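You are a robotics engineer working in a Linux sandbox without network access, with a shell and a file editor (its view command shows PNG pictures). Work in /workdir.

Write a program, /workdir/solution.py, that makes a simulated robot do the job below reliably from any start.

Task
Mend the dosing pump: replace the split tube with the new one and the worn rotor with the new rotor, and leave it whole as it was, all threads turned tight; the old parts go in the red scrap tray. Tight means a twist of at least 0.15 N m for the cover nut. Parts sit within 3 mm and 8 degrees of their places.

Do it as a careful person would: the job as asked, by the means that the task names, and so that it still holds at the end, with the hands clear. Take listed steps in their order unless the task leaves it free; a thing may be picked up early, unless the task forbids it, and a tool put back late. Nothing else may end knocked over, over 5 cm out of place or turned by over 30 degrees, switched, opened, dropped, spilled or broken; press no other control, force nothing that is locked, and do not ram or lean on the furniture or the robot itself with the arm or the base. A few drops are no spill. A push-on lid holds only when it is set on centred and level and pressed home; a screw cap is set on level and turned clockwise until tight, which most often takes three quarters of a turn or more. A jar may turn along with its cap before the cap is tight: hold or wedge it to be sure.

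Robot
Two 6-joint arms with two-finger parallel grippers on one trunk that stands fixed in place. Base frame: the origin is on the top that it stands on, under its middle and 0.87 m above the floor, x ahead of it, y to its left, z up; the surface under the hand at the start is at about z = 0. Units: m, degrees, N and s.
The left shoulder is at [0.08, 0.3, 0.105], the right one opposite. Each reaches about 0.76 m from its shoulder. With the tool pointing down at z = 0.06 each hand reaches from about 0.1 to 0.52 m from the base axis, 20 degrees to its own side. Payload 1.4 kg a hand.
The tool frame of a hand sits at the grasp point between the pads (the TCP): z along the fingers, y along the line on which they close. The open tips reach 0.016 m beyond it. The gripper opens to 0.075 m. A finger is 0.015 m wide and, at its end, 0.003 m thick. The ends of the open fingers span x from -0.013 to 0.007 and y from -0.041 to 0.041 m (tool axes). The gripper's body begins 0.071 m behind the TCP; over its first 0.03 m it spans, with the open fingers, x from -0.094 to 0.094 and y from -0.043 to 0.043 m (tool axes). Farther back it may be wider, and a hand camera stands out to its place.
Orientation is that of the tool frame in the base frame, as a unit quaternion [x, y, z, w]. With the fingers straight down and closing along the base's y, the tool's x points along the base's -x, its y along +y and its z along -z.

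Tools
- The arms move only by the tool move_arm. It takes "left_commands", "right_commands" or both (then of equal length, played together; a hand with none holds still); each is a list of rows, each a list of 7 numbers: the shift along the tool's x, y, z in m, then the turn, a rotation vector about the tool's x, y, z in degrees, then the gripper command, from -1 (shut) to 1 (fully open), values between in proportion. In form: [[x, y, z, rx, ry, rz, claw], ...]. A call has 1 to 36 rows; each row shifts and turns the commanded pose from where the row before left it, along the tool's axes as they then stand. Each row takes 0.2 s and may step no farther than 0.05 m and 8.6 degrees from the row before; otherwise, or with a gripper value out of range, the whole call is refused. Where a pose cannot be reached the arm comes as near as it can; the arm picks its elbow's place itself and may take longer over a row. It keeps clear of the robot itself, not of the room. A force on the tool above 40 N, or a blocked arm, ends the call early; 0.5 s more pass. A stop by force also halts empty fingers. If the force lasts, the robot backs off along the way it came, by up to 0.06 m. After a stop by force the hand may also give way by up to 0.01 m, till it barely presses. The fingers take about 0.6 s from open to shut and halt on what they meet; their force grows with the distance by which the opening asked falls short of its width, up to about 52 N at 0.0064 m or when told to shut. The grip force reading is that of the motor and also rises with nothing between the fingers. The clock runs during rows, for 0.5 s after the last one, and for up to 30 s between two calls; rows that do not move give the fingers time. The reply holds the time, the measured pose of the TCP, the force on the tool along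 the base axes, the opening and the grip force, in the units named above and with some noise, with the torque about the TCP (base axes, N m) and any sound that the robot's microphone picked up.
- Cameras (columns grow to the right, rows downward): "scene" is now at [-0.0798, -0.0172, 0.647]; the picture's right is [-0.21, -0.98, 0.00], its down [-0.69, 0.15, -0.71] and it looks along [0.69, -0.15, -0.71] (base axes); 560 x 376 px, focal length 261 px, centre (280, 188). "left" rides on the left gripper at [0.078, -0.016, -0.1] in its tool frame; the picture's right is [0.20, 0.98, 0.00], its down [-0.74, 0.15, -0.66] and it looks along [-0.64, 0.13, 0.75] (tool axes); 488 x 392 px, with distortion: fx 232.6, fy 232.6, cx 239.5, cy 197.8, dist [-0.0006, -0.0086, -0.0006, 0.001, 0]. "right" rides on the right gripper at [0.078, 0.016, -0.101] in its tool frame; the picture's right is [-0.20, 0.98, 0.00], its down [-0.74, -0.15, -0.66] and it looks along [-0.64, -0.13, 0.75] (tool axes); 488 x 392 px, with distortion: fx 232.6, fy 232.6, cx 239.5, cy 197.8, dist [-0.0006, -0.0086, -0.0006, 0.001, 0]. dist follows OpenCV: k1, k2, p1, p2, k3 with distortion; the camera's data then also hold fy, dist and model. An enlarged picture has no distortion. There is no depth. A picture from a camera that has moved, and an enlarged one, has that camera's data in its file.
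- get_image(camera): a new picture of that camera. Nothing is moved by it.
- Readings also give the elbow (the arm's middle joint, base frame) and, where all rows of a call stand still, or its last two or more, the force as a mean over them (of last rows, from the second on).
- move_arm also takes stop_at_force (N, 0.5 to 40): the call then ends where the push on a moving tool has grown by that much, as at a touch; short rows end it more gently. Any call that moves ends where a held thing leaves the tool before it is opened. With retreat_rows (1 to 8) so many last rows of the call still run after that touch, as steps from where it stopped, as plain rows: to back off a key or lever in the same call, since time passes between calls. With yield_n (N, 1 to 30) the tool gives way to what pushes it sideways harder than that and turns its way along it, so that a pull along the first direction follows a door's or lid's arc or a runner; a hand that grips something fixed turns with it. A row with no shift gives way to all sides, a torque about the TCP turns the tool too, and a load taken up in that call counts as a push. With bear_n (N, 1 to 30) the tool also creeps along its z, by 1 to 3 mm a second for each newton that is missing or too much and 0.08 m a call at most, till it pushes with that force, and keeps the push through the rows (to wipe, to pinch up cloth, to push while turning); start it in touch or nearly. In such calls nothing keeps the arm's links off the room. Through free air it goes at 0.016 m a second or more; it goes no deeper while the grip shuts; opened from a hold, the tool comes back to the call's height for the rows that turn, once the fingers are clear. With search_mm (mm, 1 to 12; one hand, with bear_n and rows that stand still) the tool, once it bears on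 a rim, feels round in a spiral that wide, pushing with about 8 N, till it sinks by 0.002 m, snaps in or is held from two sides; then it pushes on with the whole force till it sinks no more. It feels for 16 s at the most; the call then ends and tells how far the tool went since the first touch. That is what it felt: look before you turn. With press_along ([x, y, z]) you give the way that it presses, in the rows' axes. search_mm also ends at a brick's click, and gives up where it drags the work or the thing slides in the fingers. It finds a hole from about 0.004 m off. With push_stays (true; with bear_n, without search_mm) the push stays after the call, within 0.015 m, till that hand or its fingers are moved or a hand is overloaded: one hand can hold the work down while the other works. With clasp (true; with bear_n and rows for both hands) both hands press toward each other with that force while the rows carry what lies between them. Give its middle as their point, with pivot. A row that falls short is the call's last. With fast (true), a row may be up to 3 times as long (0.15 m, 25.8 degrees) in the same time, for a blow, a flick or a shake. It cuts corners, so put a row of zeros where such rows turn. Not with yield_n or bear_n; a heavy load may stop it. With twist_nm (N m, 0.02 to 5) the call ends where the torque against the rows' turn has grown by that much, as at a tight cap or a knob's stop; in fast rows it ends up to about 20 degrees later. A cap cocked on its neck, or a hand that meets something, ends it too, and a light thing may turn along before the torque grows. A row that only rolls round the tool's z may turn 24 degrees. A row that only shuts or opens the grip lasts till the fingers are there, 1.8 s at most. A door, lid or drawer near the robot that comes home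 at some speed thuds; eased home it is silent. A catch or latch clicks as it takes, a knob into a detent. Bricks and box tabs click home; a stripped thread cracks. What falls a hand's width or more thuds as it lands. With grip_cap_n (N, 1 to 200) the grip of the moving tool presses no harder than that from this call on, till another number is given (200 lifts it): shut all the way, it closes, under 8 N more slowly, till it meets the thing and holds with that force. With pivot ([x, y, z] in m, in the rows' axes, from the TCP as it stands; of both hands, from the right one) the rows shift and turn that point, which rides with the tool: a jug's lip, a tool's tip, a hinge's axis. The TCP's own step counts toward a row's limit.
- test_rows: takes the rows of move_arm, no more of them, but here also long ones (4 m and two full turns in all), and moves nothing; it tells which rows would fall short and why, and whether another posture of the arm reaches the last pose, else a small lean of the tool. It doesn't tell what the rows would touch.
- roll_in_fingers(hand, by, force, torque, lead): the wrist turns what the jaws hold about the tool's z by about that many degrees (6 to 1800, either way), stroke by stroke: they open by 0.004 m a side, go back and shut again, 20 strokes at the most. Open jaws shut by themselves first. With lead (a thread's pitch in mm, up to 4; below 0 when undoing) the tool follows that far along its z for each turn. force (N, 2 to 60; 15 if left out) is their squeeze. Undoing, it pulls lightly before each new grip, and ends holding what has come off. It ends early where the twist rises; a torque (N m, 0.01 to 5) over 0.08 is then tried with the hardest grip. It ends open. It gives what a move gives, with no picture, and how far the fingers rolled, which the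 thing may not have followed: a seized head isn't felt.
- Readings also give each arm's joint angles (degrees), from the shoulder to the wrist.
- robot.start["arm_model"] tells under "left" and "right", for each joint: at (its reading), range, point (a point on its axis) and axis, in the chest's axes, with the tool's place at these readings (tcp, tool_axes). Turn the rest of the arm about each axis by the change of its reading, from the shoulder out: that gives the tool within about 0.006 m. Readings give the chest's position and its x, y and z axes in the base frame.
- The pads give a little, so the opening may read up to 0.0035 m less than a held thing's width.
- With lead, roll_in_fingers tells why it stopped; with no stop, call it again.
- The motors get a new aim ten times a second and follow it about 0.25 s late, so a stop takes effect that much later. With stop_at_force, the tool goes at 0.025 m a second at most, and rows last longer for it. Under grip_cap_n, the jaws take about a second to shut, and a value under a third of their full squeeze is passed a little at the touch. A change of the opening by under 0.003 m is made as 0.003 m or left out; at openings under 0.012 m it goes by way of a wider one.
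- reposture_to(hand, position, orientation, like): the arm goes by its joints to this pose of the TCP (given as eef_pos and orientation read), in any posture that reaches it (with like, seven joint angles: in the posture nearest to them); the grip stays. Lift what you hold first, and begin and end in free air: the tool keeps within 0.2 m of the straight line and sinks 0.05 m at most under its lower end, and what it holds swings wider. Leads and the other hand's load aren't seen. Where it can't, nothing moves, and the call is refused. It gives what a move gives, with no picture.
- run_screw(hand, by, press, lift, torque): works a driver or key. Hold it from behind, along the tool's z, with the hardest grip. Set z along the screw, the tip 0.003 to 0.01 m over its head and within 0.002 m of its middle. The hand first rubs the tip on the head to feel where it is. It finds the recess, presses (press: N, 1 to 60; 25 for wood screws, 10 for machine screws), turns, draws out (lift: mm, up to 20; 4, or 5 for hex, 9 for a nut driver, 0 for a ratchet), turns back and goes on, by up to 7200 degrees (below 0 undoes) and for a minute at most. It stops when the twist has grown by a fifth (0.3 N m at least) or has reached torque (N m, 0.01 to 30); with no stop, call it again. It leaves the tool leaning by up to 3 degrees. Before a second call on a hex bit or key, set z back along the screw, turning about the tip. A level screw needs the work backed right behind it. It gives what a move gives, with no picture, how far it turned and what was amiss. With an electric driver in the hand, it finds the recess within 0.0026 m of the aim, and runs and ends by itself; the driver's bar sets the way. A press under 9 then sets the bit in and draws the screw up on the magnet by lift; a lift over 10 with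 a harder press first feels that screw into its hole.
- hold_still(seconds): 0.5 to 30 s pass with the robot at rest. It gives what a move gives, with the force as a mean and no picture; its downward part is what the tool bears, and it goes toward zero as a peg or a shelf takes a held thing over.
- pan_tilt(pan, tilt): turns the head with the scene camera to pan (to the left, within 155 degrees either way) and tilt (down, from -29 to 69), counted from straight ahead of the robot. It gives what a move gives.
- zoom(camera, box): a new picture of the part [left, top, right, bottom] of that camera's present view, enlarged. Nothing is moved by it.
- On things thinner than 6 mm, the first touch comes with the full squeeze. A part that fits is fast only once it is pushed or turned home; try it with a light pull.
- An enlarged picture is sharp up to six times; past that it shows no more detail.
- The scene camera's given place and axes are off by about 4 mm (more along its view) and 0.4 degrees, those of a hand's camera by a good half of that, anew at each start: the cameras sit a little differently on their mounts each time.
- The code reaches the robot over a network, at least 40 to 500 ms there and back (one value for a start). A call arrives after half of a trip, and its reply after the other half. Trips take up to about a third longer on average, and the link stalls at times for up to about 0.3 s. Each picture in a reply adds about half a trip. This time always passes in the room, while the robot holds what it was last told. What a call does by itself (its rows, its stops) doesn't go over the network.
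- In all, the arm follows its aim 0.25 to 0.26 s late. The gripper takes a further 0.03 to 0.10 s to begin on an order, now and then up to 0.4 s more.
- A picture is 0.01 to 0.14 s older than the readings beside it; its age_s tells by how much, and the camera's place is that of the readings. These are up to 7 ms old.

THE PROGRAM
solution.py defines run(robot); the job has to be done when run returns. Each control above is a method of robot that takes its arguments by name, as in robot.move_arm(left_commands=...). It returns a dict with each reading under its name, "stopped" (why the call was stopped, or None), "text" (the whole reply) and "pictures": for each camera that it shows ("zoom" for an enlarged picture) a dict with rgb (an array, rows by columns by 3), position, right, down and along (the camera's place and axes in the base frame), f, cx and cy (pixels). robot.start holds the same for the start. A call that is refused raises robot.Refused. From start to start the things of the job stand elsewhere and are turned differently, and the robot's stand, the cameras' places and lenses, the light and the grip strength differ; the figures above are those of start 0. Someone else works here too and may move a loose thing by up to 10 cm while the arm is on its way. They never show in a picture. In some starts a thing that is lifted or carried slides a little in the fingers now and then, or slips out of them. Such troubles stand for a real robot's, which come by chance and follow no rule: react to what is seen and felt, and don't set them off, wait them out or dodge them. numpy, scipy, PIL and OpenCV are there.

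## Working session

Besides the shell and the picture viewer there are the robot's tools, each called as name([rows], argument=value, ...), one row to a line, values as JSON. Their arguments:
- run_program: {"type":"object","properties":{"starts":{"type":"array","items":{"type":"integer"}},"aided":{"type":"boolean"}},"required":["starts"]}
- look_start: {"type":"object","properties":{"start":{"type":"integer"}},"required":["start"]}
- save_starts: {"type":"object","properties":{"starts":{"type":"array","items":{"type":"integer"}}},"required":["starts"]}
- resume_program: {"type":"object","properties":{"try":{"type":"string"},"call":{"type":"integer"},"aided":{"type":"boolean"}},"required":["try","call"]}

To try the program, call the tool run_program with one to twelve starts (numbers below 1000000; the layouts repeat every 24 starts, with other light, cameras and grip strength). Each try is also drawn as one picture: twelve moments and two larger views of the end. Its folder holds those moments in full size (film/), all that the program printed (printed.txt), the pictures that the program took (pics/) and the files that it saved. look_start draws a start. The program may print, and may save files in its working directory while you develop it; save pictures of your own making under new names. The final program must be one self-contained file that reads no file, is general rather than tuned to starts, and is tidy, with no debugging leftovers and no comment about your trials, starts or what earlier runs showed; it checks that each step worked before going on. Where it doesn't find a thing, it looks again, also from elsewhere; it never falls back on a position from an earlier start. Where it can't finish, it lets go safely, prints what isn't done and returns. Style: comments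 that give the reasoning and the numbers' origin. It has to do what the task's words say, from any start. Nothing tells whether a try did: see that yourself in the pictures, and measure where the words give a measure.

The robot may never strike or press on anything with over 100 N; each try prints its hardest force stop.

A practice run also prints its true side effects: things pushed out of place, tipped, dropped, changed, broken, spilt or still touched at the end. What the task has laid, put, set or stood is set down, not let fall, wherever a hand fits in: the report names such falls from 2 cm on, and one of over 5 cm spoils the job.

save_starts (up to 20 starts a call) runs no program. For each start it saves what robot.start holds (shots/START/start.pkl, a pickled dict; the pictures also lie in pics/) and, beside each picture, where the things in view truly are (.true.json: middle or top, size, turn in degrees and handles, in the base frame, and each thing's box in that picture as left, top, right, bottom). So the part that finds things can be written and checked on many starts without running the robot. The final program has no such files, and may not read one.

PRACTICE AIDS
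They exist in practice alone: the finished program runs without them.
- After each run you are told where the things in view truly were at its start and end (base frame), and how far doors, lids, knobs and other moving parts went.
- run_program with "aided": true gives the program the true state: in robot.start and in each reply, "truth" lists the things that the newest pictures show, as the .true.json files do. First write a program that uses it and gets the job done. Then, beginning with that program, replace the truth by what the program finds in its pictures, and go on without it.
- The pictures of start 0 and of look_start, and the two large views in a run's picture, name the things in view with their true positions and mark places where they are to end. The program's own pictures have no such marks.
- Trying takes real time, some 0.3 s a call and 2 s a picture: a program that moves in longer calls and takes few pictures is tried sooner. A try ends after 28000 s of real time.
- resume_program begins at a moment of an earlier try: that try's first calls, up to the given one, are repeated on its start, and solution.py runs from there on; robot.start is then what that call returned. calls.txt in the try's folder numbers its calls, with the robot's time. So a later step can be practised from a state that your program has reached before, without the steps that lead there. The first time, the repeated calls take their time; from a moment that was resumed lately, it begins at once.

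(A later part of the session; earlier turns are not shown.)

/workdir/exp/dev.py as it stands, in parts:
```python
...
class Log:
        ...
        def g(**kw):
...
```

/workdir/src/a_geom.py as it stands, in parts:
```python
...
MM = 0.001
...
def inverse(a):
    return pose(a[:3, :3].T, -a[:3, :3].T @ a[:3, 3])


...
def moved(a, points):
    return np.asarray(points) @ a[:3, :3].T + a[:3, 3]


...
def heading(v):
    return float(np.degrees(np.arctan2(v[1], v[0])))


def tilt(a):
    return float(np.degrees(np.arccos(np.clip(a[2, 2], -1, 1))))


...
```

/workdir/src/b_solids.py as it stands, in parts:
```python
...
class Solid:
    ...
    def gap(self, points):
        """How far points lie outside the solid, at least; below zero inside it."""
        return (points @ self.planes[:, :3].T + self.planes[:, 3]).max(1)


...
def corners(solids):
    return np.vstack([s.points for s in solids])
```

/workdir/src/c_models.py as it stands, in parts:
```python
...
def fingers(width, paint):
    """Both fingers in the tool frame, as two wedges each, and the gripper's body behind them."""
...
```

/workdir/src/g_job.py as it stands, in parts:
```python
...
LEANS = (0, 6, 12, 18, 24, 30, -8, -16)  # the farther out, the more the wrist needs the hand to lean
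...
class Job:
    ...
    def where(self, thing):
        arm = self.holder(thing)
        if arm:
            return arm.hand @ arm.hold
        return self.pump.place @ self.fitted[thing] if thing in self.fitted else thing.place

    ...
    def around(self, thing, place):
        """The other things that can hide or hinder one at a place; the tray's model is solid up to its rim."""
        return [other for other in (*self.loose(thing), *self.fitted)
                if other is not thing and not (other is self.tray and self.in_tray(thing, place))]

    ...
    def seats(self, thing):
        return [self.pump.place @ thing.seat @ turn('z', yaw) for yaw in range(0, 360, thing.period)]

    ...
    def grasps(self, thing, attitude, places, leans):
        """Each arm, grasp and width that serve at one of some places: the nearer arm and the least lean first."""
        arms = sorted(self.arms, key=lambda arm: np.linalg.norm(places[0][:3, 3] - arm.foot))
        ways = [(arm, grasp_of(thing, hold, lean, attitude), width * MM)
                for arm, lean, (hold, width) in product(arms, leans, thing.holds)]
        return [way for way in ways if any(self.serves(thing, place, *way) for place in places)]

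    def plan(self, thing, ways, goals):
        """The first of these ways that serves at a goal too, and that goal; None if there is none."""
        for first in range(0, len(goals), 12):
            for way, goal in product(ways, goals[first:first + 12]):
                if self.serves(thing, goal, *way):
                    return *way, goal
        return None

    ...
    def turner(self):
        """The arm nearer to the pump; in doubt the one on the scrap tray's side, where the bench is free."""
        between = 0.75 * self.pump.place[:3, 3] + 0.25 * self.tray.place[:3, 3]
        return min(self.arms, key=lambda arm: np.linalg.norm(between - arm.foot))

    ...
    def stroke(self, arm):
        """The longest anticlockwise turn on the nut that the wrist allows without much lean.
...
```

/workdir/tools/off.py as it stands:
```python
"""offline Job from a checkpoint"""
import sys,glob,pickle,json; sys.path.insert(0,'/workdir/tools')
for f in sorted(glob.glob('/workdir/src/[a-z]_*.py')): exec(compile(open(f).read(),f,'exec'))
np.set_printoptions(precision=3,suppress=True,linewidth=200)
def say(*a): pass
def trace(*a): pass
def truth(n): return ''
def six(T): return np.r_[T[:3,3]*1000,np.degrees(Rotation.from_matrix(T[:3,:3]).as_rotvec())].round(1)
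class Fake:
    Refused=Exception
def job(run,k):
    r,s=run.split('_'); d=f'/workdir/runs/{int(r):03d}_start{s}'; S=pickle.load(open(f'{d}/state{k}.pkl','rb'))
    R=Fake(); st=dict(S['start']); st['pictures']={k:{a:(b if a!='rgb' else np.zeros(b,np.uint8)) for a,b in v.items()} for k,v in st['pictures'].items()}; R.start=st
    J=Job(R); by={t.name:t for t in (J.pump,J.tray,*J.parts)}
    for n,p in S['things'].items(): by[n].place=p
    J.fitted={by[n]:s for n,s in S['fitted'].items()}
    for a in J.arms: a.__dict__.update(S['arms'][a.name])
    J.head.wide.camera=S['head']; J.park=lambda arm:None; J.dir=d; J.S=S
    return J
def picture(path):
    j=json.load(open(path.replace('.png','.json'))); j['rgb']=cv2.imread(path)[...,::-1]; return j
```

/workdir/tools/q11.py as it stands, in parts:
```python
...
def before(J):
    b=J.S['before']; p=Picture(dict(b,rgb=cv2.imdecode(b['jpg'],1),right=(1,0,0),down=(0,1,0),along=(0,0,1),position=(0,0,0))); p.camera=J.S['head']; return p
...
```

```bash
cd /workdir; sed -n 400,770p src/g_job.py
```

```text
        arm.touch_down(0.036)
        self.check_load(arm)
        self.let_go(arm)
        self.sight(arm, thing, 0.008)
        say('set', thing.name, six(inverse(goal) @ thing.place), truth(thing.name))

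    # Fitting parts ----------------------------------------------------------------------------

    def over_seat(self, arm, seat, height):
        return self.pump.place @ shift(z=height) @ seat @ inverse(arm.hold)

    def off_seat(self, arm, seat):
        return inverse(self.pump.place @ seat) @ arm.hand @ arm.hold

    def line_up(self, arm, seat, height):
        """Look at the pump and the load, and correct, until there is little left to correct."""
        for reach in (0.012, 0.004, 0.004, 0.004):
            self.sight_pump(arm, reach)
            self.sight_load(arm)
            off = self.off_seat(arm, seat)
            say('line up', height, six(off))
            arm.settle(self.over_seat(arm, seat, height), 0.5 * MM)
            if np.hypot(*off[:2, 3]) < 0.0015 and apart(off, np.eye(4))[1] < 1:
                break

    def sink(self, arm, seat, height):
        """Ease the load down to a height above its seat. True if it got there.

        Each step aims 4 mm lower, about 3 N for these soft arms, and adds sideways what the last one
        missed. A load that is caught would stick if it were dragged, so it hops from try to try, along
        a spiral of up to 2.5 mm and turned to and fro by up to 3.5 degrees.
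        """
        trim, caught = np.zeros(2), 0
        level = self.off_seat(arm, seat)[2, 3]
        while caught < 30:
            far = np.sqrt(caught / 30)
            aside = 0.0025 * far * np.array([np.cos(caught * 0.9), np.sin(caught * 0.9)])
            target = self.over_seat(arm, shift(*aside) @ seat, max(level - 0.004, height - 0.002) - 0.003 * far)
            target[:3, :3] = turn('z', 3.5 * far * np.sin(caught * 2))[:3, :3] @ target[:3, :3]
            hop = [0.007 + 0.003 * far] * 2 if caught > 1 else []
            arm.play([arm.as_read(shift(*trim, up) @ target) for up in (*hop, 0)])
            self.check_load(arm)
            trim = np.clip(trim + (target - arm.hand)[:2, 3], -0.005, 0.005)
            now = self.off_seat(arm, seat)[2, 3]
            say('  sink', caught, six(self.off_seat(arm, seat)), trim * 1000)
            if now < height + 0.002:
                say('sunk', height, caught)
                return True
            level, caught = (now, 0) if now < level - 0.001 else (level, caught + 1)
        say('CAUGHT', height, level)
        return False

    def lower_in(self, arm, seat, end=0.0):
        """From above the stud through each gate down to end, above the seat. True if it got there."""
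        thing = arm.load
        over = self.headroom(self.pump.place @ seat)
        self.carry(arm, self.pump.place @ shift(z=over) @ seat)
        if over > thing.gates[0, 0] + 0.01:
            self.line_up(arm, seat, over)
            arm.line(self.over_seat(arm, seat, thing.gates[0, 0]), step=0.005)
        for (gate, back), below in zip(thing.gates, [*thing.gates[1:, 0], end]):
            self.line_up(arm, shift(y=back) @ seat, gate)
            if not self.sink(arm, shift(y=back) @ seat, below):
                return False
        return True

    def insert(self, arm, goal):
        """Lower the load onto its seat, press it, let go and check it."""
        thing, seat = arm.load, inverse(self.pump.place) @ goal
        if not self.lower_in(arm, seat):
            raise Missed()
        arm.line(shift(z=-0.008) @ arm.as_true(arm.aim), step=0.004)  # press it home with about 7 N
        self.let_go(arm)
        self.fitted[thing] = seat
        self.check_seated(arm, thing)

    # The nut ----------------------------------------------------------------------------------

    def turner(self):
        """The arm nearer to the pump; in doubt the one on the scrap tray's side, where the bench is free."""
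        between = 0.75 * self.pump.place[:3, 3] + 0.25 * self.tray.place[:3, 3]
        return min(self.arms, key=lambda arm: np.linalg.norm(between - arm.foot))

    def nut_grasp(self, facing, lean):
        return grasp_of(self.nut, pinch(NUT_PINCH, facing), lean)

    def on_nut(self, facing, lean, height):
        return self.pump.place @ NUT_SEAT @ shift(z=height) @ self.nut_grasp(facing, lean)

    def stroke(self, arm):
        """The longest anticlockwise turn on the nut that the wrist allows without much lean.

        The nut stands up to 7 mm above its seat while it turns, and is tried by a pull at the last heading.
        A leaning hand holds it less well, so each degree of lean has to gain 1.6 degrees of turn.
        """
        ahead = arm.bearing(self.pump.place[:3, 3]) - heading(self.pump.place[:3, 0])

        def end(lean, side, height):
            reached = takewhile(lambda facing: arm.spare(self.on_nut(facing, lean, height)) > 4,
                                ahead + side * np.arange(4, 113, 8))
            return [ahead, *reached][-1]

        strokes = [Stroke(lean, end(lean, -1, 0.008), end(lean, 1, 0.022)) for lean in range(0, 26, 4)]
        return max(strokes, key=lambda stroke: stroke.last - stroke.first - 1.6 * stroke.lean)

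    def nut_height(self):
        return self.fitted[self.nut][2, 3] - NUT_SEAT[2, 3]

    def facing(self, arm, stroke):
        """The hand's present heading on the nut, counted like those of the stroke."""
        middle = (stroke.first + stroke.last) / 2
        return middle + wrap(heading((inverse(self.pump.place) @ arm.hand)[:3, 1]) - 90 - middle)

    def arc(self, arm, stroke, end, step):
        """Steps round the nut from the present heading to end."""
        start = self.facing(arm, stroke)
        return [arm.as_read(self.on_nut(facing, stroke.lean, self.nut_height()))
                for facing in np.linspace(start, end, int(abs(end - start) / step) + 2)[1:]]

    def turned_nut(self, degrees):
        """Keep count of how high the nut stands: its thread rises 1 mm in a turn."""
        self.fitted[self.nut] = NUT_SEAT @ shift(z=np.clip(self.nut_height() + degrees / 360 * MM, 0, 0.007))

    def reach_nut(self, arm):
        self.get_ready(arm)
        lean, first, last = stroke = self.stroke(arm)
        say('stroke', lean, last - first)
        self.reach_round(arm, self.nut, self.nut_grasp((first + last) / 2, lean), NUT_WIDTH)
        return stroke

    def grip_nut(self, arm, stroke, facing, look):
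        """Open, go round to a heading and shut there. The pump creeps a little, so look at times."""
        arm.play([OFF_NUT, *self.arc(arm, stroke, facing, 20)], fast=True)
        for higher in (0, 0.002, 0.004):  # too low, the fingers shut on the cover's knob
            if look or higher:
                self.sight_pump(arm)
            arm.settle(self.on_nut(facing, stroke.lean, self.nut_height() + higher), 0.0012)
            if abs(arm.grip(0) - NUT_WIDTH) < 0.004:
                return
            say('MISSED grip', arm.width)
            arm.grip(OFF_NUT)
        raise Missed(self.pump)

    def comes_off(self, arm):
        """Try the nut by aiming 10 mm higher, which the soft arm turns into a pull of 7 N at most.

        The arm's give can look like a rise, so a likely one is pulled farther and measured against the pump.
        """
        level, start = arm.reading[2, 3], shift(z=arm.lag()) @ arm.aim
        arm.play([shift(z=0.005) @ start, shift(z=0.01) @ start])
        say('pull', arm.reading[2, 3] - level, arm.width, truth('cover nut'), truth('dosing pump'))
        if arm.reading[2, 3] - level > 0.0035:
            arm.play([shift(z=0.014) @ start])
            self.sight_pump(arm)
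            height = self.off_seat(arm, NUT_SEAT)[2, 3]
            say('PULLED', height, truth('cover nut'), truth('dosing pump'))
            if height > 0.0115:  # the stud ends 11 mm above the nut's seat
                return True
        arm.play([shift(z=0.005) @ start, start])
        return False

    def unscrew(self, arm):
        """Stroke by stroke, with a pull after each, so that the nut is in the fingers when it comes free."""
        lean, first, last = stroke = self.reach_nut(arm)
        arm.hold = inverse(self.nut_grasp(last, lean))
        for count in range(30):
            self.grip_nut(arm, stroke, first, count % 3 == 0)
            self.turned_nut(last - first)
            arm.play(self.arc(arm, stroke, last, 16), fast=True)
            if self.comes_off(arm):
                del self.fitted[self.nut]
                arm.load, arm.bite = self.nut, NUT_WIDTH
                return self.check_load(arm)
        raise Trouble('the nut does not come off')

    def start_thread(self, arm):
        """Set the nut on the stud, 6 mm above its seat, and turn it under a light push until it holds.

        The thread catches within 30 degrees, so the middle 80 of the arc that the wrist allows will do.
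        """
        def within_reach(seat):
            return arm.spare(self.over_seat(arm, seat, 0.001), self.over_seat(arm, seat, 0.017)) > 3

        clockwise = [NUT_SEAT @ turn('z', -yaw) for yaw in range(0, 720, 8)]
        seats = max((list(arc) for reached, arc in groupby(clockwise, within_reach) if reached), key=len)
        seats = seats[max(0, len(seats) - 11) // 2:][:11]
        say('first turn', 8 * len(seats))
        if not self.lower_in(arm, seats[0], 0.006):
            raise Missed()
        arm.line(self.over_seat(arm, seats[0], 0.001))
        arm.play([arm.as_read(self.over_seat(arm, seat, 0.001)) for seat in seats[1:]], twist_nm=TIGHT)
        self.check_load(arm)
        if self.comes_off(arm):
            raise Missed()
        self.let_go(arm)
        self.fitted[self.nut] = NUT_SEAT @ shift(z=0.006)

    def turn_in(self, arm, stroke):
        """One clockwise stroke. True once the nut is tight.

        A stop on torque can come from the joints' friction too. So from there it goes on by 3 degrees
        at a time, reading the twist at rest, and after 48 degrees without a rise it speeds up again.
        """
        self.turned_nut(stroke.first - stroke.last)
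        for _ in range(6):
            if self.facing(arm, stroke) < stroke.first + 10 \
                    or arm.play(self.arc(arm, stroke, stroke.first, 8), twist_nm=0.25):
                break
            for step in self.arc(arm, stroke, stroke.first, 3)[:16]:
                arm.play([step])
                say('cinch', arm.twist, truth('cover nut'), truth('dosing pump'))
                if arm.twist > TIGHT:
                    return True
        return False

    def tighten(self):
        """A rise of the twist counts as tight only if the nut is then seen down on the cover."""
        arm = self.turner()
        stroke = self.reach_nut(arm)
        for count in range(30):
            self.grip_nut(arm, stroke, stroke.last, count % 3 == 0)
            say('tighten', count, arm.twist, arm.width, truth('cover nut'), truth('dosing pump'))
            if self.turn_in(arm, stroke):
                self.fitted[self.nut] = NUT_SEAT
                arm.grip(OFF_NUT)
                arm.line(shift(z=0.025) @ arm.hand)
                return self.check_seated(arm, self.nut)
        raise Trouble('the nut does not get tight')

    # The steps --------------------------------------------------------------------------------

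    def move(self, thing, goals, finish, leans=LEANS):
        """Take a thing, unless it is held, to one of the places that goals() lists, and finish there."""
        for _ in range(3):
            aims, arm, start = goals(), self.holder(thing), self.where(thing)
            ways = [(arm, inverse(arm.hold), arm.bite)] if arm else self.grasps(thing, start, [start], leans)
            plan = direct = self.plan(thing, ways, aims)
            if aims and not direct:
                # The wrist can't turn that far or the arm can't reach: set it down between and take it anew.
                onward = self.grasps(thing, self.attitude(thing), aims[:24], leans)
                stops = self.free_spots(thing, moved(start, thing.middle), self.attitude(thing))
                stops = [stop for stop in stops if self.plan(thing, onward, [stop])]
                plan = self.plan(thing, ways, stops)
                if not plan and not arm:
                    plan = self.plan(thing, self.grasps(thing, start, [start], LEANS + STEEP_LEANS), stops)
            if not plan:
                break
            arm, grasp, width, goal = plan
            say('plan', thing.name, arm.name, round(heading(grasp[:3, 1]) - 90), round(180 - tilt(self.where(thing) @ grasp)), round(180 - tilt(goal @ grasp)), width, six(goal), bool(direct))
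            if arm.load is None:
                self.reach_round(arm, thing, grasp, width)
                self.take(arm, thing, grasp, width)
            if direct:
                return finish(arm, goal)
            self.set_down(arm, goal)
        raise Trouble('the %s is out of reach' % thing.name)

    def back_off(self, arm):
        """Open fingers that carry nothing, and rise straight up clear of everything."""
        if arm.load is None and arm.jaw == 0:
            arm.grip(min(OPEN, arm.width + 0.016))
        rise = STUD_TOP + 0.006 - moved(arm.hand, arm.lowest())[:, 2].min()
        if rise > 0:
            arm.line(shift(z=rise) @ arm.hand, step=0.006)

    def attempt(self, step):
        """Each step goes on from what is known, so after a miss it is enough to look and begin it again."""
        for _ in range(12):
            try:
                return step()
            except Missed as missed:
                say('MISSED', missed.thing and missed.thing.name, ' < '.join(f.name for f in __import__('traceback').extract_tb(sys.exc_info()[2])[:1:-1]), missed.thing and truth(missed.thing.name))
                for arm in self.arms:
                    self.back_off(arm)
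                if missed.thing:
                    self.find(self.pump if missed.thing in self.fitted else missed.thing)
        raise Trouble('it went wrong again and again')

    def survey(self):
        """Aim the head at the middle of the bench and find what lies there."""
        toward = np.array([*BENCH.mean((0, 1)), 0]) - self.head.camera()[:3, 3]
        self.robot.pan_tilt(pan=heading(toward), tilt=heading((np.hypot(*toward[:2]), -toward[2])))
        self.head.wide = Picture(self.robot.get_image(camera='scene')['pictures']['scene'])
        for thing in (self.pump, self.tray, self.new_tube, self.new_rotor):
            self.find(thing)
        self.before = self.overview()

    def set_upright(self, thing):
        """Roll a thing that has fallen over by leaning the hand one way to take it and the other to leave it.

        The hand's body allows 66 degrees, and the thing drops the rest of a quarter turn by itself.
        """
        place = self.where(thing)
        if tilt(place) > TIPPED:
            rolled = min((place @ turn('x', roll) for roll in (66, -66)), key=tilt)
            self.move(thing, lambda: self.free_spots(thing, moved(place, thing.middle), rolled), self.set_down,
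                      (0, 12, -12, 24, 30, 36, 42, -24, -28, -32))
            raise Missed(thing)

    def lay_by(self, thing):
        """The handiest place for what comes off the pump is 18 cm beside it, toward the arm that works there."""
        beside = self.pump.place[:3, 3] + (0, np.copysign(0.18, self.turner().foot[1]), 0)
        self.move(thing, lambda: self.free_spots(thing, beside, self.attitude(thing)), self.set_down)

    def take_off(self, thing):
        if thing is self.nut and thing in self.fitted:
            self.unscrew(self.turner())
        self.set_upright(thing)
        self.lay_by(thing)

    def scrap(self, thing):
        self.move(thing, lambda: self.scrap_spots(thing), lambda arm, goal: self.set_down(arm, goal, self.tray))
        if not self.in_tray(thing, thing.place):
            raise Missed(thing)

    def put_in(self, thing):
        self.set_upright(thing)
        self.move(thing, lambda: self.seats(thing), self.insert)

    def put_nut_on(self):
        """The hand leans as it will for the strokes, or more if the nut lies far out."""
        self.set_upright(self.nut)
        self.move(self.nut, lambda: self.seats(self.nut), lambda arm, _: self.start_thread(arm),
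                  leans=range(self.stroke(self.turner()).lean, max(LEANS), 4))

    def steps(self):
        return [('look over the bench', self.survey),
                ('take the nut off', lambda: self.take_off(self.nut)),
                ('take the cover off', lambda: self.take_off(self.cover)),
                ('scrap the worn rotor', lambda: self.scrap(self.old_rotor)),
                ('scrap the split tube', lambda: self.scrap(self.old_tube)),
                ('fit the new tube', lambda: self.put_in(self.new_tube)),
                ('fit the new rotor', lambda: self.put_in(self.new_rotor)),
                ('put the cover on', lambda: self.put_in(self.cover)),
                ('put the nut on', self.put_nut_on),
                ('tighten the nut', self.tighten)]

    def clear(self, arm):
        """Leave a hand empty and out of the way. What it can't lay by, it lowers until something bears it."""
        if arm.load:
            with suppress(Exception):
                self.lay_by(arm.load)
        if arm.load:
            arm.touch_down(arm.hand[2, 3])
            self.let_go(arm)
        self.back_off(arm)
        self.park(arm)


def run(robot):
    job = Job(robot)
    steps = job.steps()
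    try:
        while steps:
            checkpoint(job, steps)
            job.attempt(steps[0][1])
            del steps[0]
        print('The pump is mended, and the old parts are in the scrap tray.')
    except Exception as trouble:  # whatever it is, the hands still have to be cleared
        say('CRASH', ' < '.join('%s:%d' % (f.name, f.lineno) for f in __import__('traceback').extract_tb(sys.exc_info()[2])[::-1]), repr(trouble))
        print('Stopped: %s. Not done: %s.' % (trouble, ', '.join(name for name, _ in steps)))
    for arm in job.arms:
        try:
            job.clear(arm)
        except Exception as trouble:
            print('The %s arm could not be parked: %s.' % (arm.name, trouble))
```

```bash
cd /workdir; cat src/f_things.py src/c_models.py; cat tools/q11.py | head -40; cat tools/q14.py; cat tools/q25.py
```

```text
# ----------------------------------------------------------------------------------------------
# The things of the job, and how they are found on the bench.
# ----------------------------------------------------------------------------------------------

class Thing:
    """What is known of a thing: its looks, how to hold it, where it belongs and where it is.

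    paint and bulk: the colour that gives it away, and the most that a patch of it measures across.
    period: the turn after which it looks the same. rolls: the turns about x in which it can lie.
    holds: each pinch that the hand may take it by, with its width between the fingers (mm).
    gates: heights above its seat at which it is lined up before it enters a narrower gap, each with
    the shift along y at which it goes in best (mm).
    """

    def __init__(self, name, solids, paint, bulk, period=360, rolls=(0,), holds=(), seat=DECK, gates=()):
        self.name, self.solids, self.paint, self.bulk, self.period = name, solids, paint, bulk, period
        self.rolls, self.holds, self.seat, self.gates = rolls, holds, seat, np.array(gates) * MM
        self.points = corners(solids)
        self.middle = (self.points.min(0) + self.points.max(0)) / 2
        self.hull = Solid('', self.points / MM)
        self.place = None

    def body(self):
        return moved(self.place, self.points)

    def centre(self):
        return moved(self.place, self.middle)

    def touches(self, place, points, margin):
        """Whether any of these points comes within a margin of the thing at that place."""
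        points = moved(inverse(place), points)
        return self.hull.gap(points).min() < margin and any(solid.gap(points).min() < margin for solid in self.solids)

    def lying(self, attitude):
        """The pose that is turned like this one, with its middle over the origin and its lowest point level with it."""
        turned = pose(attitude[:3, :3])
        return shift(*-moved(turned, self.middle)[:2], -moved(turned, self.points)[:, 2].min()) @ turned


# The stretch of bench that the arms reach, seen from above in cells of 2.5 mm.
CELL = 0.0025
BENCH = np.stack(np.meshgrid(np.arange(0.08, 0.64, CELL), np.arange(-0.48, 0.48, CELL), indexing='ij'), -1)
OVERVIEW = [(x, y, 0) for x, y in product(BENCH[[0, -1], 0, 0], BENCH[0, [0, -1], 1])]


def from_above(picture, height):
    """The colour of each cell of the bench, true for what is at that height, and whether it is in view."""
    seen = moved(inverse(picture.camera), np.dstack([BENCH, np.full(BENCH.shape[:2], height)]))
    flat = picture.pixels(seen)
    return picture.colours(flat), np.all((flat > 0) & (flat < picture.size), axis=2) & (seen[..., 2] > 0)


def bare_bench(picture):
    """Cells in easy reach that are even in colour, and not the dark board that carries the robot."""
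    rgb, shown = from_above(picture, 0)
    logs = np.log(cv2.medianBlur(rgb.astype(np.uint8), 5).astype(np.float32) + 8)
    even = cv2.morphologyEx(logs, cv2.MORPH_GRADIENT, np.ones((3, 3), np.uint8)).max(2) < 0.15
    even &= shown & (np.abs(BENCH[..., 1]) < 0.36) & (BENCH[..., 0] < 0.62)
    light = logs.max(2)
    return np.uint8(even & (light > np.median(light[even & (BENCH[..., 0] > 0.25)]) - 0.4))


def covered(picture, points, margin):
    """The cells of the bench that lie behind these points in a picture, or within a margin of that."""
    eye = picture.camera[:3, 3]
    behind = eye + (points - eye) * eye[2] / (eye[2] - points[:, 2:])
    cells = np.zeros(BENCH.shape[:2], np.uint8)
    cv2.fillConvexPoly(cells, cv2.convexHull(np.int32((behind[:, 1::-1] - BENCH[0, 0, ::-1]) / CELL)), 1)
    return cv2.dilate(cells, np.ones((3, 3), np.uint8), iterations=int(margin / CELL))


def coloured(picture, thing):
    """How much each cell looks like a patch of the thing's paint."""
    rgb, shown = from_above(picture, thing.middle[2])
    tone, like = shade(thing.paint, cv2.GaussianBlur(rgb, (0, 0), 0.6))
    side = int(thing.bulk / CELL) | 1
    return like * shown * ramp(tone - cv2.morphologyEx(tone, cv2.MORPH_OPEN, np.ones((side, side), np.uint8)), 0.1, 0.3)


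def changed(picture, before, thing):
    """How much each cell differs from an earlier picture, apart from the exposure."""
    now, then = (np.log(cv2.GaussianBlur(from_above(one, thing.middle[2])[0], (0, 0), 0.6) + 8)
                 for one in (picture, before))
    return ramp(np.abs(now - then - np.median(now - then, (0, 1))).max(2), 0.12, 0.25)


def likely_places(picture, patch, paint, thing, solids, rolls):
    """The spots where a patch has the shape of the thing's parts in that paint, the best first.

    Gives for each its score and, for each roll, the poses that would explain it.
    """
    half = int(np.linalg.norm(thing.points - thing.middle, axis=1).max() / CELL) + 6
    middle = np.array([*BENCH.mean((0, 1)), thing.middle[2]])
    cells = middle + CELL * np.array(list(product(range(-half, half + 1), range(-half, half + 1), [0])))
    rays = unit(moved(inverse(picture.camera), cells))
    kinds = [(roll, yaw) for roll in rolls for yaw in range(0, max(thing.period, 180 * (roll % 180 > 0)), 10)]
    poses = [shift(z=0.002) @ thing.lying(turn('z', yaw) @ turn('x', roll)) for roll, yaw in kinds]
    overlap = []
    for place in poses:
        paints = first_hit([(solids, inverse(picture.camera) @ shift(*middle[:2]) @ place)], rays)[0]
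        paints = paints.reshape(2 * half + 1, -1)
        shape = np.float32(np.char.startswith(paints, paint) & (paints != ''))
        near = cv2.dilate(np.float32(paints != ''), np.ones((9, 9)))
        both, found = (cv2.filter2D(np.float32(patch), -1, mask, borderType=cv2.BORDER_CONSTANT)
                       for mask in (shape, near))
        overlap.append(both / (shape.sum() + found - both + 1))
    overlap = np.array(overlap)
    if thing.place is not None:  # what was moved or has fallen is seldom more than 20 cm from where it was
        overlap /= 1 + (np.linalg.norm(BENCH - thing.centre()[:2], axis=2) / 0.2) ** 4
    for _ in range(4):
        spot = BENCH[np.unravel_index(overlap.argmax(), overlap.shape)[1:]]
        close = np.linalg.norm(BENCH - spot, axis=2) < 0.6 * half * CELL
        scores, spots = overlap[:, close].max(1), BENCH[close][overlap[:, close].argmax(1)]
        if scores.max() < 0.08:
            return
        groups = [[k for k in np.argsort(-scores) if kinds[k][0] == roll] for roll in rolls]
        yield scores.max(), [[shift(*spots[k]) @ poses[k] for k in group if scores[k] > 0.8 * scores[group[0]]]
                             for group in groups]
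        overlap[:, close] = 0


def best_fit(picture, solids, guesses, spread):
    """The best fit from any of these guesses. What the fingers hide for the most part counts less."""
    best = (None, 0.0)
    for guess in guesses:
        place, share = fit(picture, solids, guess, reach=0.015, spread=spread)
        rays = unit(moved(inverse(picture.camera) @ place, corners(solids)[::5]))
        share *= ramp(np.mean(first_hit(picture.blind, rays)[0] == ''), 0.3, 0.7)
        best = max(best, (place, share), key=lambda one: one[1])
        if best[1] > 0.75:
            break
    return best


def identify(picture, thing, solids, groups, pump):
    """The pose among groups of guesses that explains a close picture best, and its share.

    Lying flat on the bench counts a little more than the same share in a pose with more freedom. Given
    the pump's place, the thing may also lean on something or lie on the pump, nearer along the same ray.
    """
    flat, loose = (0.2, 0.2, 10, 15, 15, 1), (10, 10, 10, 15, 15, 8)
    results = [(*best_fit(picture, solids, guesses, flat), 0.04) for guesses in groups]
    if pump is not None:
        middle = moved(groups[0][0], thing.middle)
        ray = picture.camera[:3, 3] - middle
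        for level in (0, 0.05, 0.08):  # the bench, the pump's deck and wall, its cover
            raised = shift(*ray * level / ray[2])
            if level == 0 or np.linalg.norm((moved(raised, middle) - pump[:3, 3])[:2]) < 0.09:
                results += [(*best_fit(picture, solids, [raised @ guess for guess in guesses], loose), 0)
                            for guesses in groups]
    say('  shares', [round(r[1], 2) for r in results])
    place, share, _ = max(results, key=lambda one: one[1] + one[2])
    if 0 < share < CLEAR and tilt(place) > 8:  # a round knob shows how its thing leans, but not how it is turned
        turned = [place @ turn('z', yaw) for yaw in range(0, thing.period, 15)]
        return max((place, share), best_fit(picture, solids, turned, loose), key=lambda one: one[1])
    return place, share


# ----------------------------------------------------------------------------------------------
# The pump and its parts, with sizes measured from close pictures. All of them have their origin
# at the bottom of the pump's axis; x runs along the tube's bar and y from the bar to the bend.
# Paints named in PAINTS are told by their colour, 'hidden' only covers up what lies behind it,
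# and any other paint shows as an edge of whatever colour.
# ----------------------------------------------------------------------------------------------

def housing():
    # The body's lower edge is lost in its own shadow, and a label breaks up its front.
    solids = [slab('blue', (-60, 60), (-76, 64), (8, 46), 6, 6), slab('hidden', (-60, 60), (-76, 64), (4, 14), 6, 0),
              block('hidden', (-41, 41), (-76.3, -75), (10, 36)), block('plate', (-82, 82), (-57.4, 49.2), (0, 4.5))]
    solids += [disc('bolt', x, y, 4.1, (8.2, 8.5)) for x, y in product((-71, 71), (-48, 38))]
    cuts = list(zip(horseshoe(40.6, -45, 10), horseshoe(46.7, -45, 10)))
    for near, far in zip(cuts, cuts[1:]):
        for paint, heights in (('blue', (45, 58.9)), ('crest', (58.9, 59))):
            solids.append(Solid(paint, [(x, y, z) for (x, y), z in product(near + far, heights)]))
    for x, y in (((45, 49), (-63, -46)), ((-49, -45), (-63, -46)), ((-18, 18), (-62, -58.2))):
        solids += [block('blue', x, y, (45, 53.6)), block('crest', x, y, (53.6, 53.7))]
    # The shaft mirrors the body; only its shoulder and the thread on top of it are bright.
    shoulder = [(x * r, y * r, z) for x, y, (r, z) in product((-1, 1), (-1, 1), ((5.45, 65.5), (3.5, 68)))]
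    return solids + [block('blue', (-5.45, 5.45), (-5.45, 5.45), (45, 65.5)), Solid('pale', shoulder),
                     disc('hidden', 0, 0, 3, (68, 89)), disc('pale', 0, 0, 3, (89, 101.5), 1)]


def cassette(hose):
    """The tube on its bar, with a tab to hold it by and two barbs."""
    path = [(x, y, 6) for x, y in [(33.5, -48), *horseshoe(33.5, -6, 15), (-33.5, -48)]]
    solids = [slab('pale', (-44, 44), (-57, -46), (0, 14), 1.5, 1.5),
              slab('pale', (-13, 13), (-57, -46), (10, 36), 2, 2), *pipe(hose, path, [6] * len(path))]
    for x, (ys, radii) in product((-33.5, 33.5), (((-74, -68), (3, 4.6)), ((-68, -62), (3.4, 4.6)),
                                                  ((-62, -54), (3.4, 3.4)))):
        solids += pipe('pale', [(x, y, 7) for y in ys], radii)
    return solids


def rotor(paint, rollers):
    """Two plates on a hub with a square hole, and a roller between them at either end."""
    solids = [slab(paint, (-25, 25), (-10, 10), (14, 24), 8, 0.9), slab(paint, (-25, 25), (-10, 10), (0, 3), 8, 0.9),
              block(paint, (-7.6, 7.6), (-10, 10), (1, 20)), block('hole', (-6, 6), (-6, 6), (-0.05, 0.1)),
              block('hole', (-6, 6), (-6, 6), (23.9, 24.05))]
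    for x in (-17, 17):
        solids += [disc('pin', x, 0, 2.5, (23.7, 24.1)), disc(rollers, x, 0, 9, (3, 14))]
    return solids


def hood():
    """The clear cover with its blue knob; of the skirt only the two ends show as edges."""
    return [Solid('glass', [(x, y, z) for (x, y), z in product(horseshoe(51, -42, 6), (28, 31))]),
            block('glass', (48, 51), (-42, -32), (0, 29)), block('glass', (-51, -48), (-42, -32), (0, 29)),
            disc('blue', 0, 0, 19, (31, 45), 0.5), disc('hole', 0, 0, 3.6, (44.7, 45.05))]


def fingers(width, paint):
    """Both fingers in the tool frame, as two wedges each, and the gripper's body behind them."""
    solids = [block('hidden', (-30, 6), (-90, 90), (-80, -37))]
    for side in (1, -1):
        cuts = [[(x, side * (width / MM / 2 + y), z) for x in xs for y in (0, thick)]
                for xs, thick, z in (((-5.1, 6.7), 2.9, 14.8), ((-26.2, 6.5), 7.7, -12.1), ((-42, 6.8), 24.6, -53.7))]
        solids += [Solid(paint, cuts[0] + cuts[1]), Solid(paint, cuts[1] + cuts[2])]
    return solids


PUMP = housing()
NEW_TUBE, OLD_TUBE = cassette('pale'), cassette('brown')
NEW_ROTOR, OLD_ROTOR = rotor('orange', 'pale'), rotor('worn', 'black')
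COVER = hood()
NUT = [Solid('black', corners([disc('', 0, 0, 14.7, (0, 15), 0.5), disc('', 0, 0, 13, (17, 17.95))]) / MM),
       disc('black top', 0, 0, 13, (17.9, 18)), disc('hole', 0, 0, 3.4, (-0.05, 0.1))]
TRAY = [Solid('red', corners([slab('', (-80, 80), (-108.5, 108.5), (28, 32), 13, 1.5),
                              slab('', (-77, 77), (-106.5, 106.5), (0, 4), 6, 1.5)]) / MM)]
TRAY_FLOOR = np.array([0.075, 0.104])  # half its length and width
DECK = shift(z=0.046)
NUT_SEAT = shift(z=0.091)
from off import *
import time
def before(J):
    b=J.S['before']; p=Picture(dict(b,rgb=cv2.imdecode(b['jpg'],1),right=(1,0,0),down=(0,1,0),along=(0,0,1),position=(0,0,0))); p.camera=J.S['head']; return p
class Done(Exception): pass
def trial(J,t,place,step):
    log=[]
    t.place=place; J.fitted.pop(t,None)
    J.reach_round=lambda *a:None
    def take(arm,thing,grasp,width): arm.load,arm.hold,arm.bite=thing,inverse(grasp),width; log.append('%s%d/%d'%(arm.name[0],width*1000,180-tilt(thing.place@grasp)))
    def put(arm,goal,base=None): log.append('->%d'%(180-tilt(goal@inverse(arm.hold)))); arm.load.place=goal; arm.load=None
    J.take=take; J.set_down=put
    J.where=lambda thing,w=Job.where:(thing.place if thing not in J.fitted else J.pump.place@J.fitted[thing])
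    try: step(t)
    except Missed: return True,log
    except Trouble as e: return False,log
    finally:
        for a in J.arms: a.load=None
if __name__=='__main__':
    rng=np.random.default_rng(0)
    for run,k,name,rolls in (('24_96',6,'new_rotor',(90,-90,180)),('24_74',8,'nut',(90,180)),('24_77',6,'new_rotor',(90,-90)),('24_100',8,'nut',(90,180))):
        J=job(run,k); pic=before(J); J.head.photo=lambda *a:pic; t=getattr(J,name); home=moved(t.place,t.middle); ok=0
        for i in range(8):
            for _ in range(99):
                xy=home[:2]+(J.pump.place[:2,3]-home[:2])*rng.random()+rng.normal(0,0.04,2); roll=rng.choice(rolls)
                p=shift(*xy,0.002)@t.lying(turn('z',rng.uniform(0,360))@turn('x',roll))
                if not any(o.touches(J.where(o),moved(p,t.points),0.004) for o in J.around(t,p)): break
            t0=time.time(); r,log=trial(J,t,p,J.set_upright); print(run,name,xy.round(2),roll,round(heading(p[:3,0])),'pump',np.linalg.norm(xy-J.pump.place[:2,3]).round(2),r,log,round(time.time()-t0),flush=True)
"""planner sweep: things moved by up to 10 cm"""
from off import *
from q11 import before
import time
def trial(J,t,place,step):
    log=[]
    t.place=place; J.fitted.pop(t,None)
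    def reach(arm,thing,grasp,width):
        h=shift(z=0.045)@J.where(thing)@grasp; arm.aloft(arm.aloft(h,0),ABOVE_ALL)
    J.reach_round=reach
    def take(arm,thing,grasp,width): arm.load,arm.hold,arm.bite=thing,inverse(grasp),width; log.append('%s%d/%d'%(arm.name[0],width*1000,180-tilt(thing.place@grasp)))
    def put(arm,goal,base=None): arm.aloft(shift(z=0.045)@goal@inverse(arm.hold),0.112); log.append('via'); arm.load.place=goal; arm.load=None
    def insert(arm,goal): arm.aloft(shift(z=J.headroom(goal))@goal@inverse(arm.hold),0.112); arm.load=None
    def thread(arm):
        ok=lambda seat:arm.spare(J.over_seat(arm,seat,0.001),J.over_seat(arm,seat,0.017))>3
        n=max(len(list(a)) for r,a in groupby([NUT_SEAT@turn('z',-y) for y in range(0,720,8)],ok) if r); log.append('arc%d'%(8*n-8)); arm.load=None
    J.take=take; J.set_down=put; J.insert=insert; J.start_thread=thread
    J.where=lambda thing:(thing.place if thing not in J.fitted else J.pump.place@J.fitted[thing])
    try: step(); return True,log
    except Exception as e: return False,log+[repr(e)]
    finally:
        for a in J.arms: a.load=None
if __name__=='__main__':
    rng=np.random.default_rng(int(sys.argv[1])); N=int(sys.argv[2])
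    for run in sys.argv[3:]:
        for k,name in ((5,'new_tube'),(6,'new_rotor'),(7,'cover'),(8,'nut')):
            try: J=job(run,k)
            except FileNotFoundError: continue
            if not J.S.get("before"): continue
            pic=before(J); J.head.photo=lambda *a:pic; J.latest=pic; t=getattr(J,name); home=t.place.copy(); mid=t.centre(); out=[]
            for i in range(N):
                for _ in range(99):
                    a=rng.uniform(0,6.283); r=rng.uniform(0.05,0.1)
                    p=shift(*mid[:2]+r*np.array([np.cos(a),np.sin(a)]))@turn('z',rng.uniform(-20,20))@shift(*-mid[:2])@home
                    b=moved(p,t.points)
                    if b[:,0].min()>0.15 and not any(o.touches(J.where(o),b*(1,1,0)+(0,0,0.003),0.006) or o.touches(J.where(o),b,0.006) for o in (*J.loose(t),)): break
                t0=time.time(); ok,log=trial(J,t,p,J.steps()[k][1])
                print('ok ' if ok else 'BAD',run,name,mid[:2].round(2),moved(p,t.middle)[:2].round(3),round(heading(p[:3,0])),log,round(time.time()-t0),flush=True)
from off import *
J=job('36_193',8); a=J.right
I=pickle.load(open(J.dir+'/log.pkl','rb'))
for i in (503,507,509,510):
    a.note(I[i][2]); H=a.hand
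    # true hand from the nut in the fingers is not known; use the calibrated one
    T=J.where(J.new_tube)
    for n,p in (('barb tip',(33.5,-74,7)),('barb root',(33.5,-58,7)),('bar end lo',(44,-57,0)),('bar end hi',(44,-46,14)),('tab',(13,-57,36)),('barb2',(-33.5,-74,7))):
        print(i,n,(moved(inverse(H)@T,np.array(p)*MM)*1000).round())
    print(six(J.nut.place),six(H),a.offset)
```

```bash
cd /workdir/tools; cat > q29.py <<'E'
from off import *
import off
from q11 import before
NEW=(off.BULK,off.TIPS)
OLD=(MM*np.array([*product(range(-95,6,20),range(-60,61,20),[-54]),*product((62,94),(-30,0,30),(-86,-118))]),corners(fingers(0.02,'')[1:]))
for off.BULK,off.TIPS in (OLD,NEW):
    J=job('36_193',8); pic=before(J); J.head.photo=lambda *a:pic; J.latest=pic
    t=J.nut; st=J.where(t)
    leans=range(J.stroke(J.turner()).lean, max(LEANS), 4)
    ways=J.grasps(t,st,[st],leans)
    print(len(off.BULK),len(ways),[(w[0].name[0],round(heading(w[1][:3,1])-90),round(180-tilt(st@w[1]))) for w in ways[:12]])
    p=J.plan(t,ways,J.seats(t)); arm,g,w,goal=p
    print('plan',arm.name,round(heading(g[:3,1])-90),round(180-tilt(st@g)))
    H=st@g
    for o in J.around(t,st):
        P=moved(inverse(J.where(o)),moved(H,off.BULK))
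        print('  ',o.name,round(min(s.gap(P).min() for s in o.solids)*1000,1))
E
OMP_NUM_THREADS=1 python3 q29.py; grep -n "plan\|sight\|MISSED" ../runs/036_start193/printed.txt | tail -20
```

```text
54 28 [('r', 36, 23), ('r', 54, 24), ('r', 72, 24), ('r', 90, 24), ('r', -252, 25), ('r', -198, 25), ('r', -180, 25), ('r', -162, 25), ('r', -144, 25), ('r', -126, 24), ('r', 54, 28), ('r', 72, 28)]
plan right 36 23
   dosing pump 8.1
   scrap tray 56.3
   split tube 74.9
   worn rotor 81.9
   new tube 13.1
   new rotor 43.8
   pump cover 11.8
334 24 [('r', 54, 24), ('r', 72, 24), ('r', 90, 24), ('r', -252, 25), ('r', -198, 25), ('r', -180, 25), ('r', -162, 25), ('r', -144, 25), ('r', -126, 24), ('r', 72, 28), ('r', 90, 28), ('r', -252, 29)]
plan right 54 24
   dosing pump 16.3
   scrap tray 50.7
   split tube 73.4
   worn rotor 82.0
   new tube 16.8
   new rotor 38.1
   pump cover 10.3
```

```bash
cd /workdir; tools/final.sh; cp solution.py old/final_b.py; cat tools/sum.py | head -60
```

```text
1586 lines []
#!/usr/bin/env python3
"""sum.py run : one compact report per start"""
import re,glob,sys,numpy as np
for d in sorted(glob.glob('/workdir/runs/%03d_start*'%int(sys.argv[1])),key=lambda d:int(d.split('start')[1])):
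    L=[re.sub(r' +',' ',l).replace('[ ','[') for l in open(d+'/out.txt').read().split('\n')]; out=[]; cur=''; peak=0; catches=[]; low={}; cin=0; tw=0; stops=0
    for l in L:
        t=l.split('|')[0][1:]; b=l.split('] ',1)[-1].strip()
        if b.startswith('plan'):
            cur=b.split()[2]
            if b.endswith('False'): out.append('via '+cur)
        m=re.match(r'sink (\d+)',b)
        if m: peak=max(peak,int(m.group(1)))
        if b.startswith(('sunk','CAUGHT')):
            if peak>3: catches.append('%s>%d:%d'%(cur,float(b.split()[1])*1000,peak))
            peak=0
        m=re.match(r'(pump|(?:sight|load|seated) \w+ \w+) ([\d.]+) \[(.*?)\]',b)
        if m:
            v=np.array(m.group(3).split(),float); k=m.group(1); sh=float(m.group(2))
            if sh<0.62: low[k]=min(low.get(k,1),round(sh,2))
            if k.startswith('load') and (np.linalg.norm(v[:3])>3.5 or np.linalg.norm(v[3:])>3): out.append('%s SLID %s %s'%(t,k[5:],m.group(3)))
            if k.startswith('seated') and (np.linalg.norm(v[:3])>2 or np.linalg.norm(v[3:])>3): out.append('%s %s %s'%(t,k,m.group(3)))
        if b.startswith('cinch'): cin+=1; tw=float(b.split()[1])
        if re.match('MISSED|CRASH|LOST|CAUGHT|NOT|Not',b): out.append(t+' '+b[:130])
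        if b.startswith('call'):
            if 'torque grew' in b: stops+=1
            else: out.append(t+' '+b[:110])
    print(d.split('start')[1],'| catches',' '.join(catches),'| low',low or '','| stops',stops,'cinch',cin,'%.2f'%tw)
    for o in out[:int(sys.argv[2]) if len(sys.argv)>2 else 7]: print('     ',o)
```

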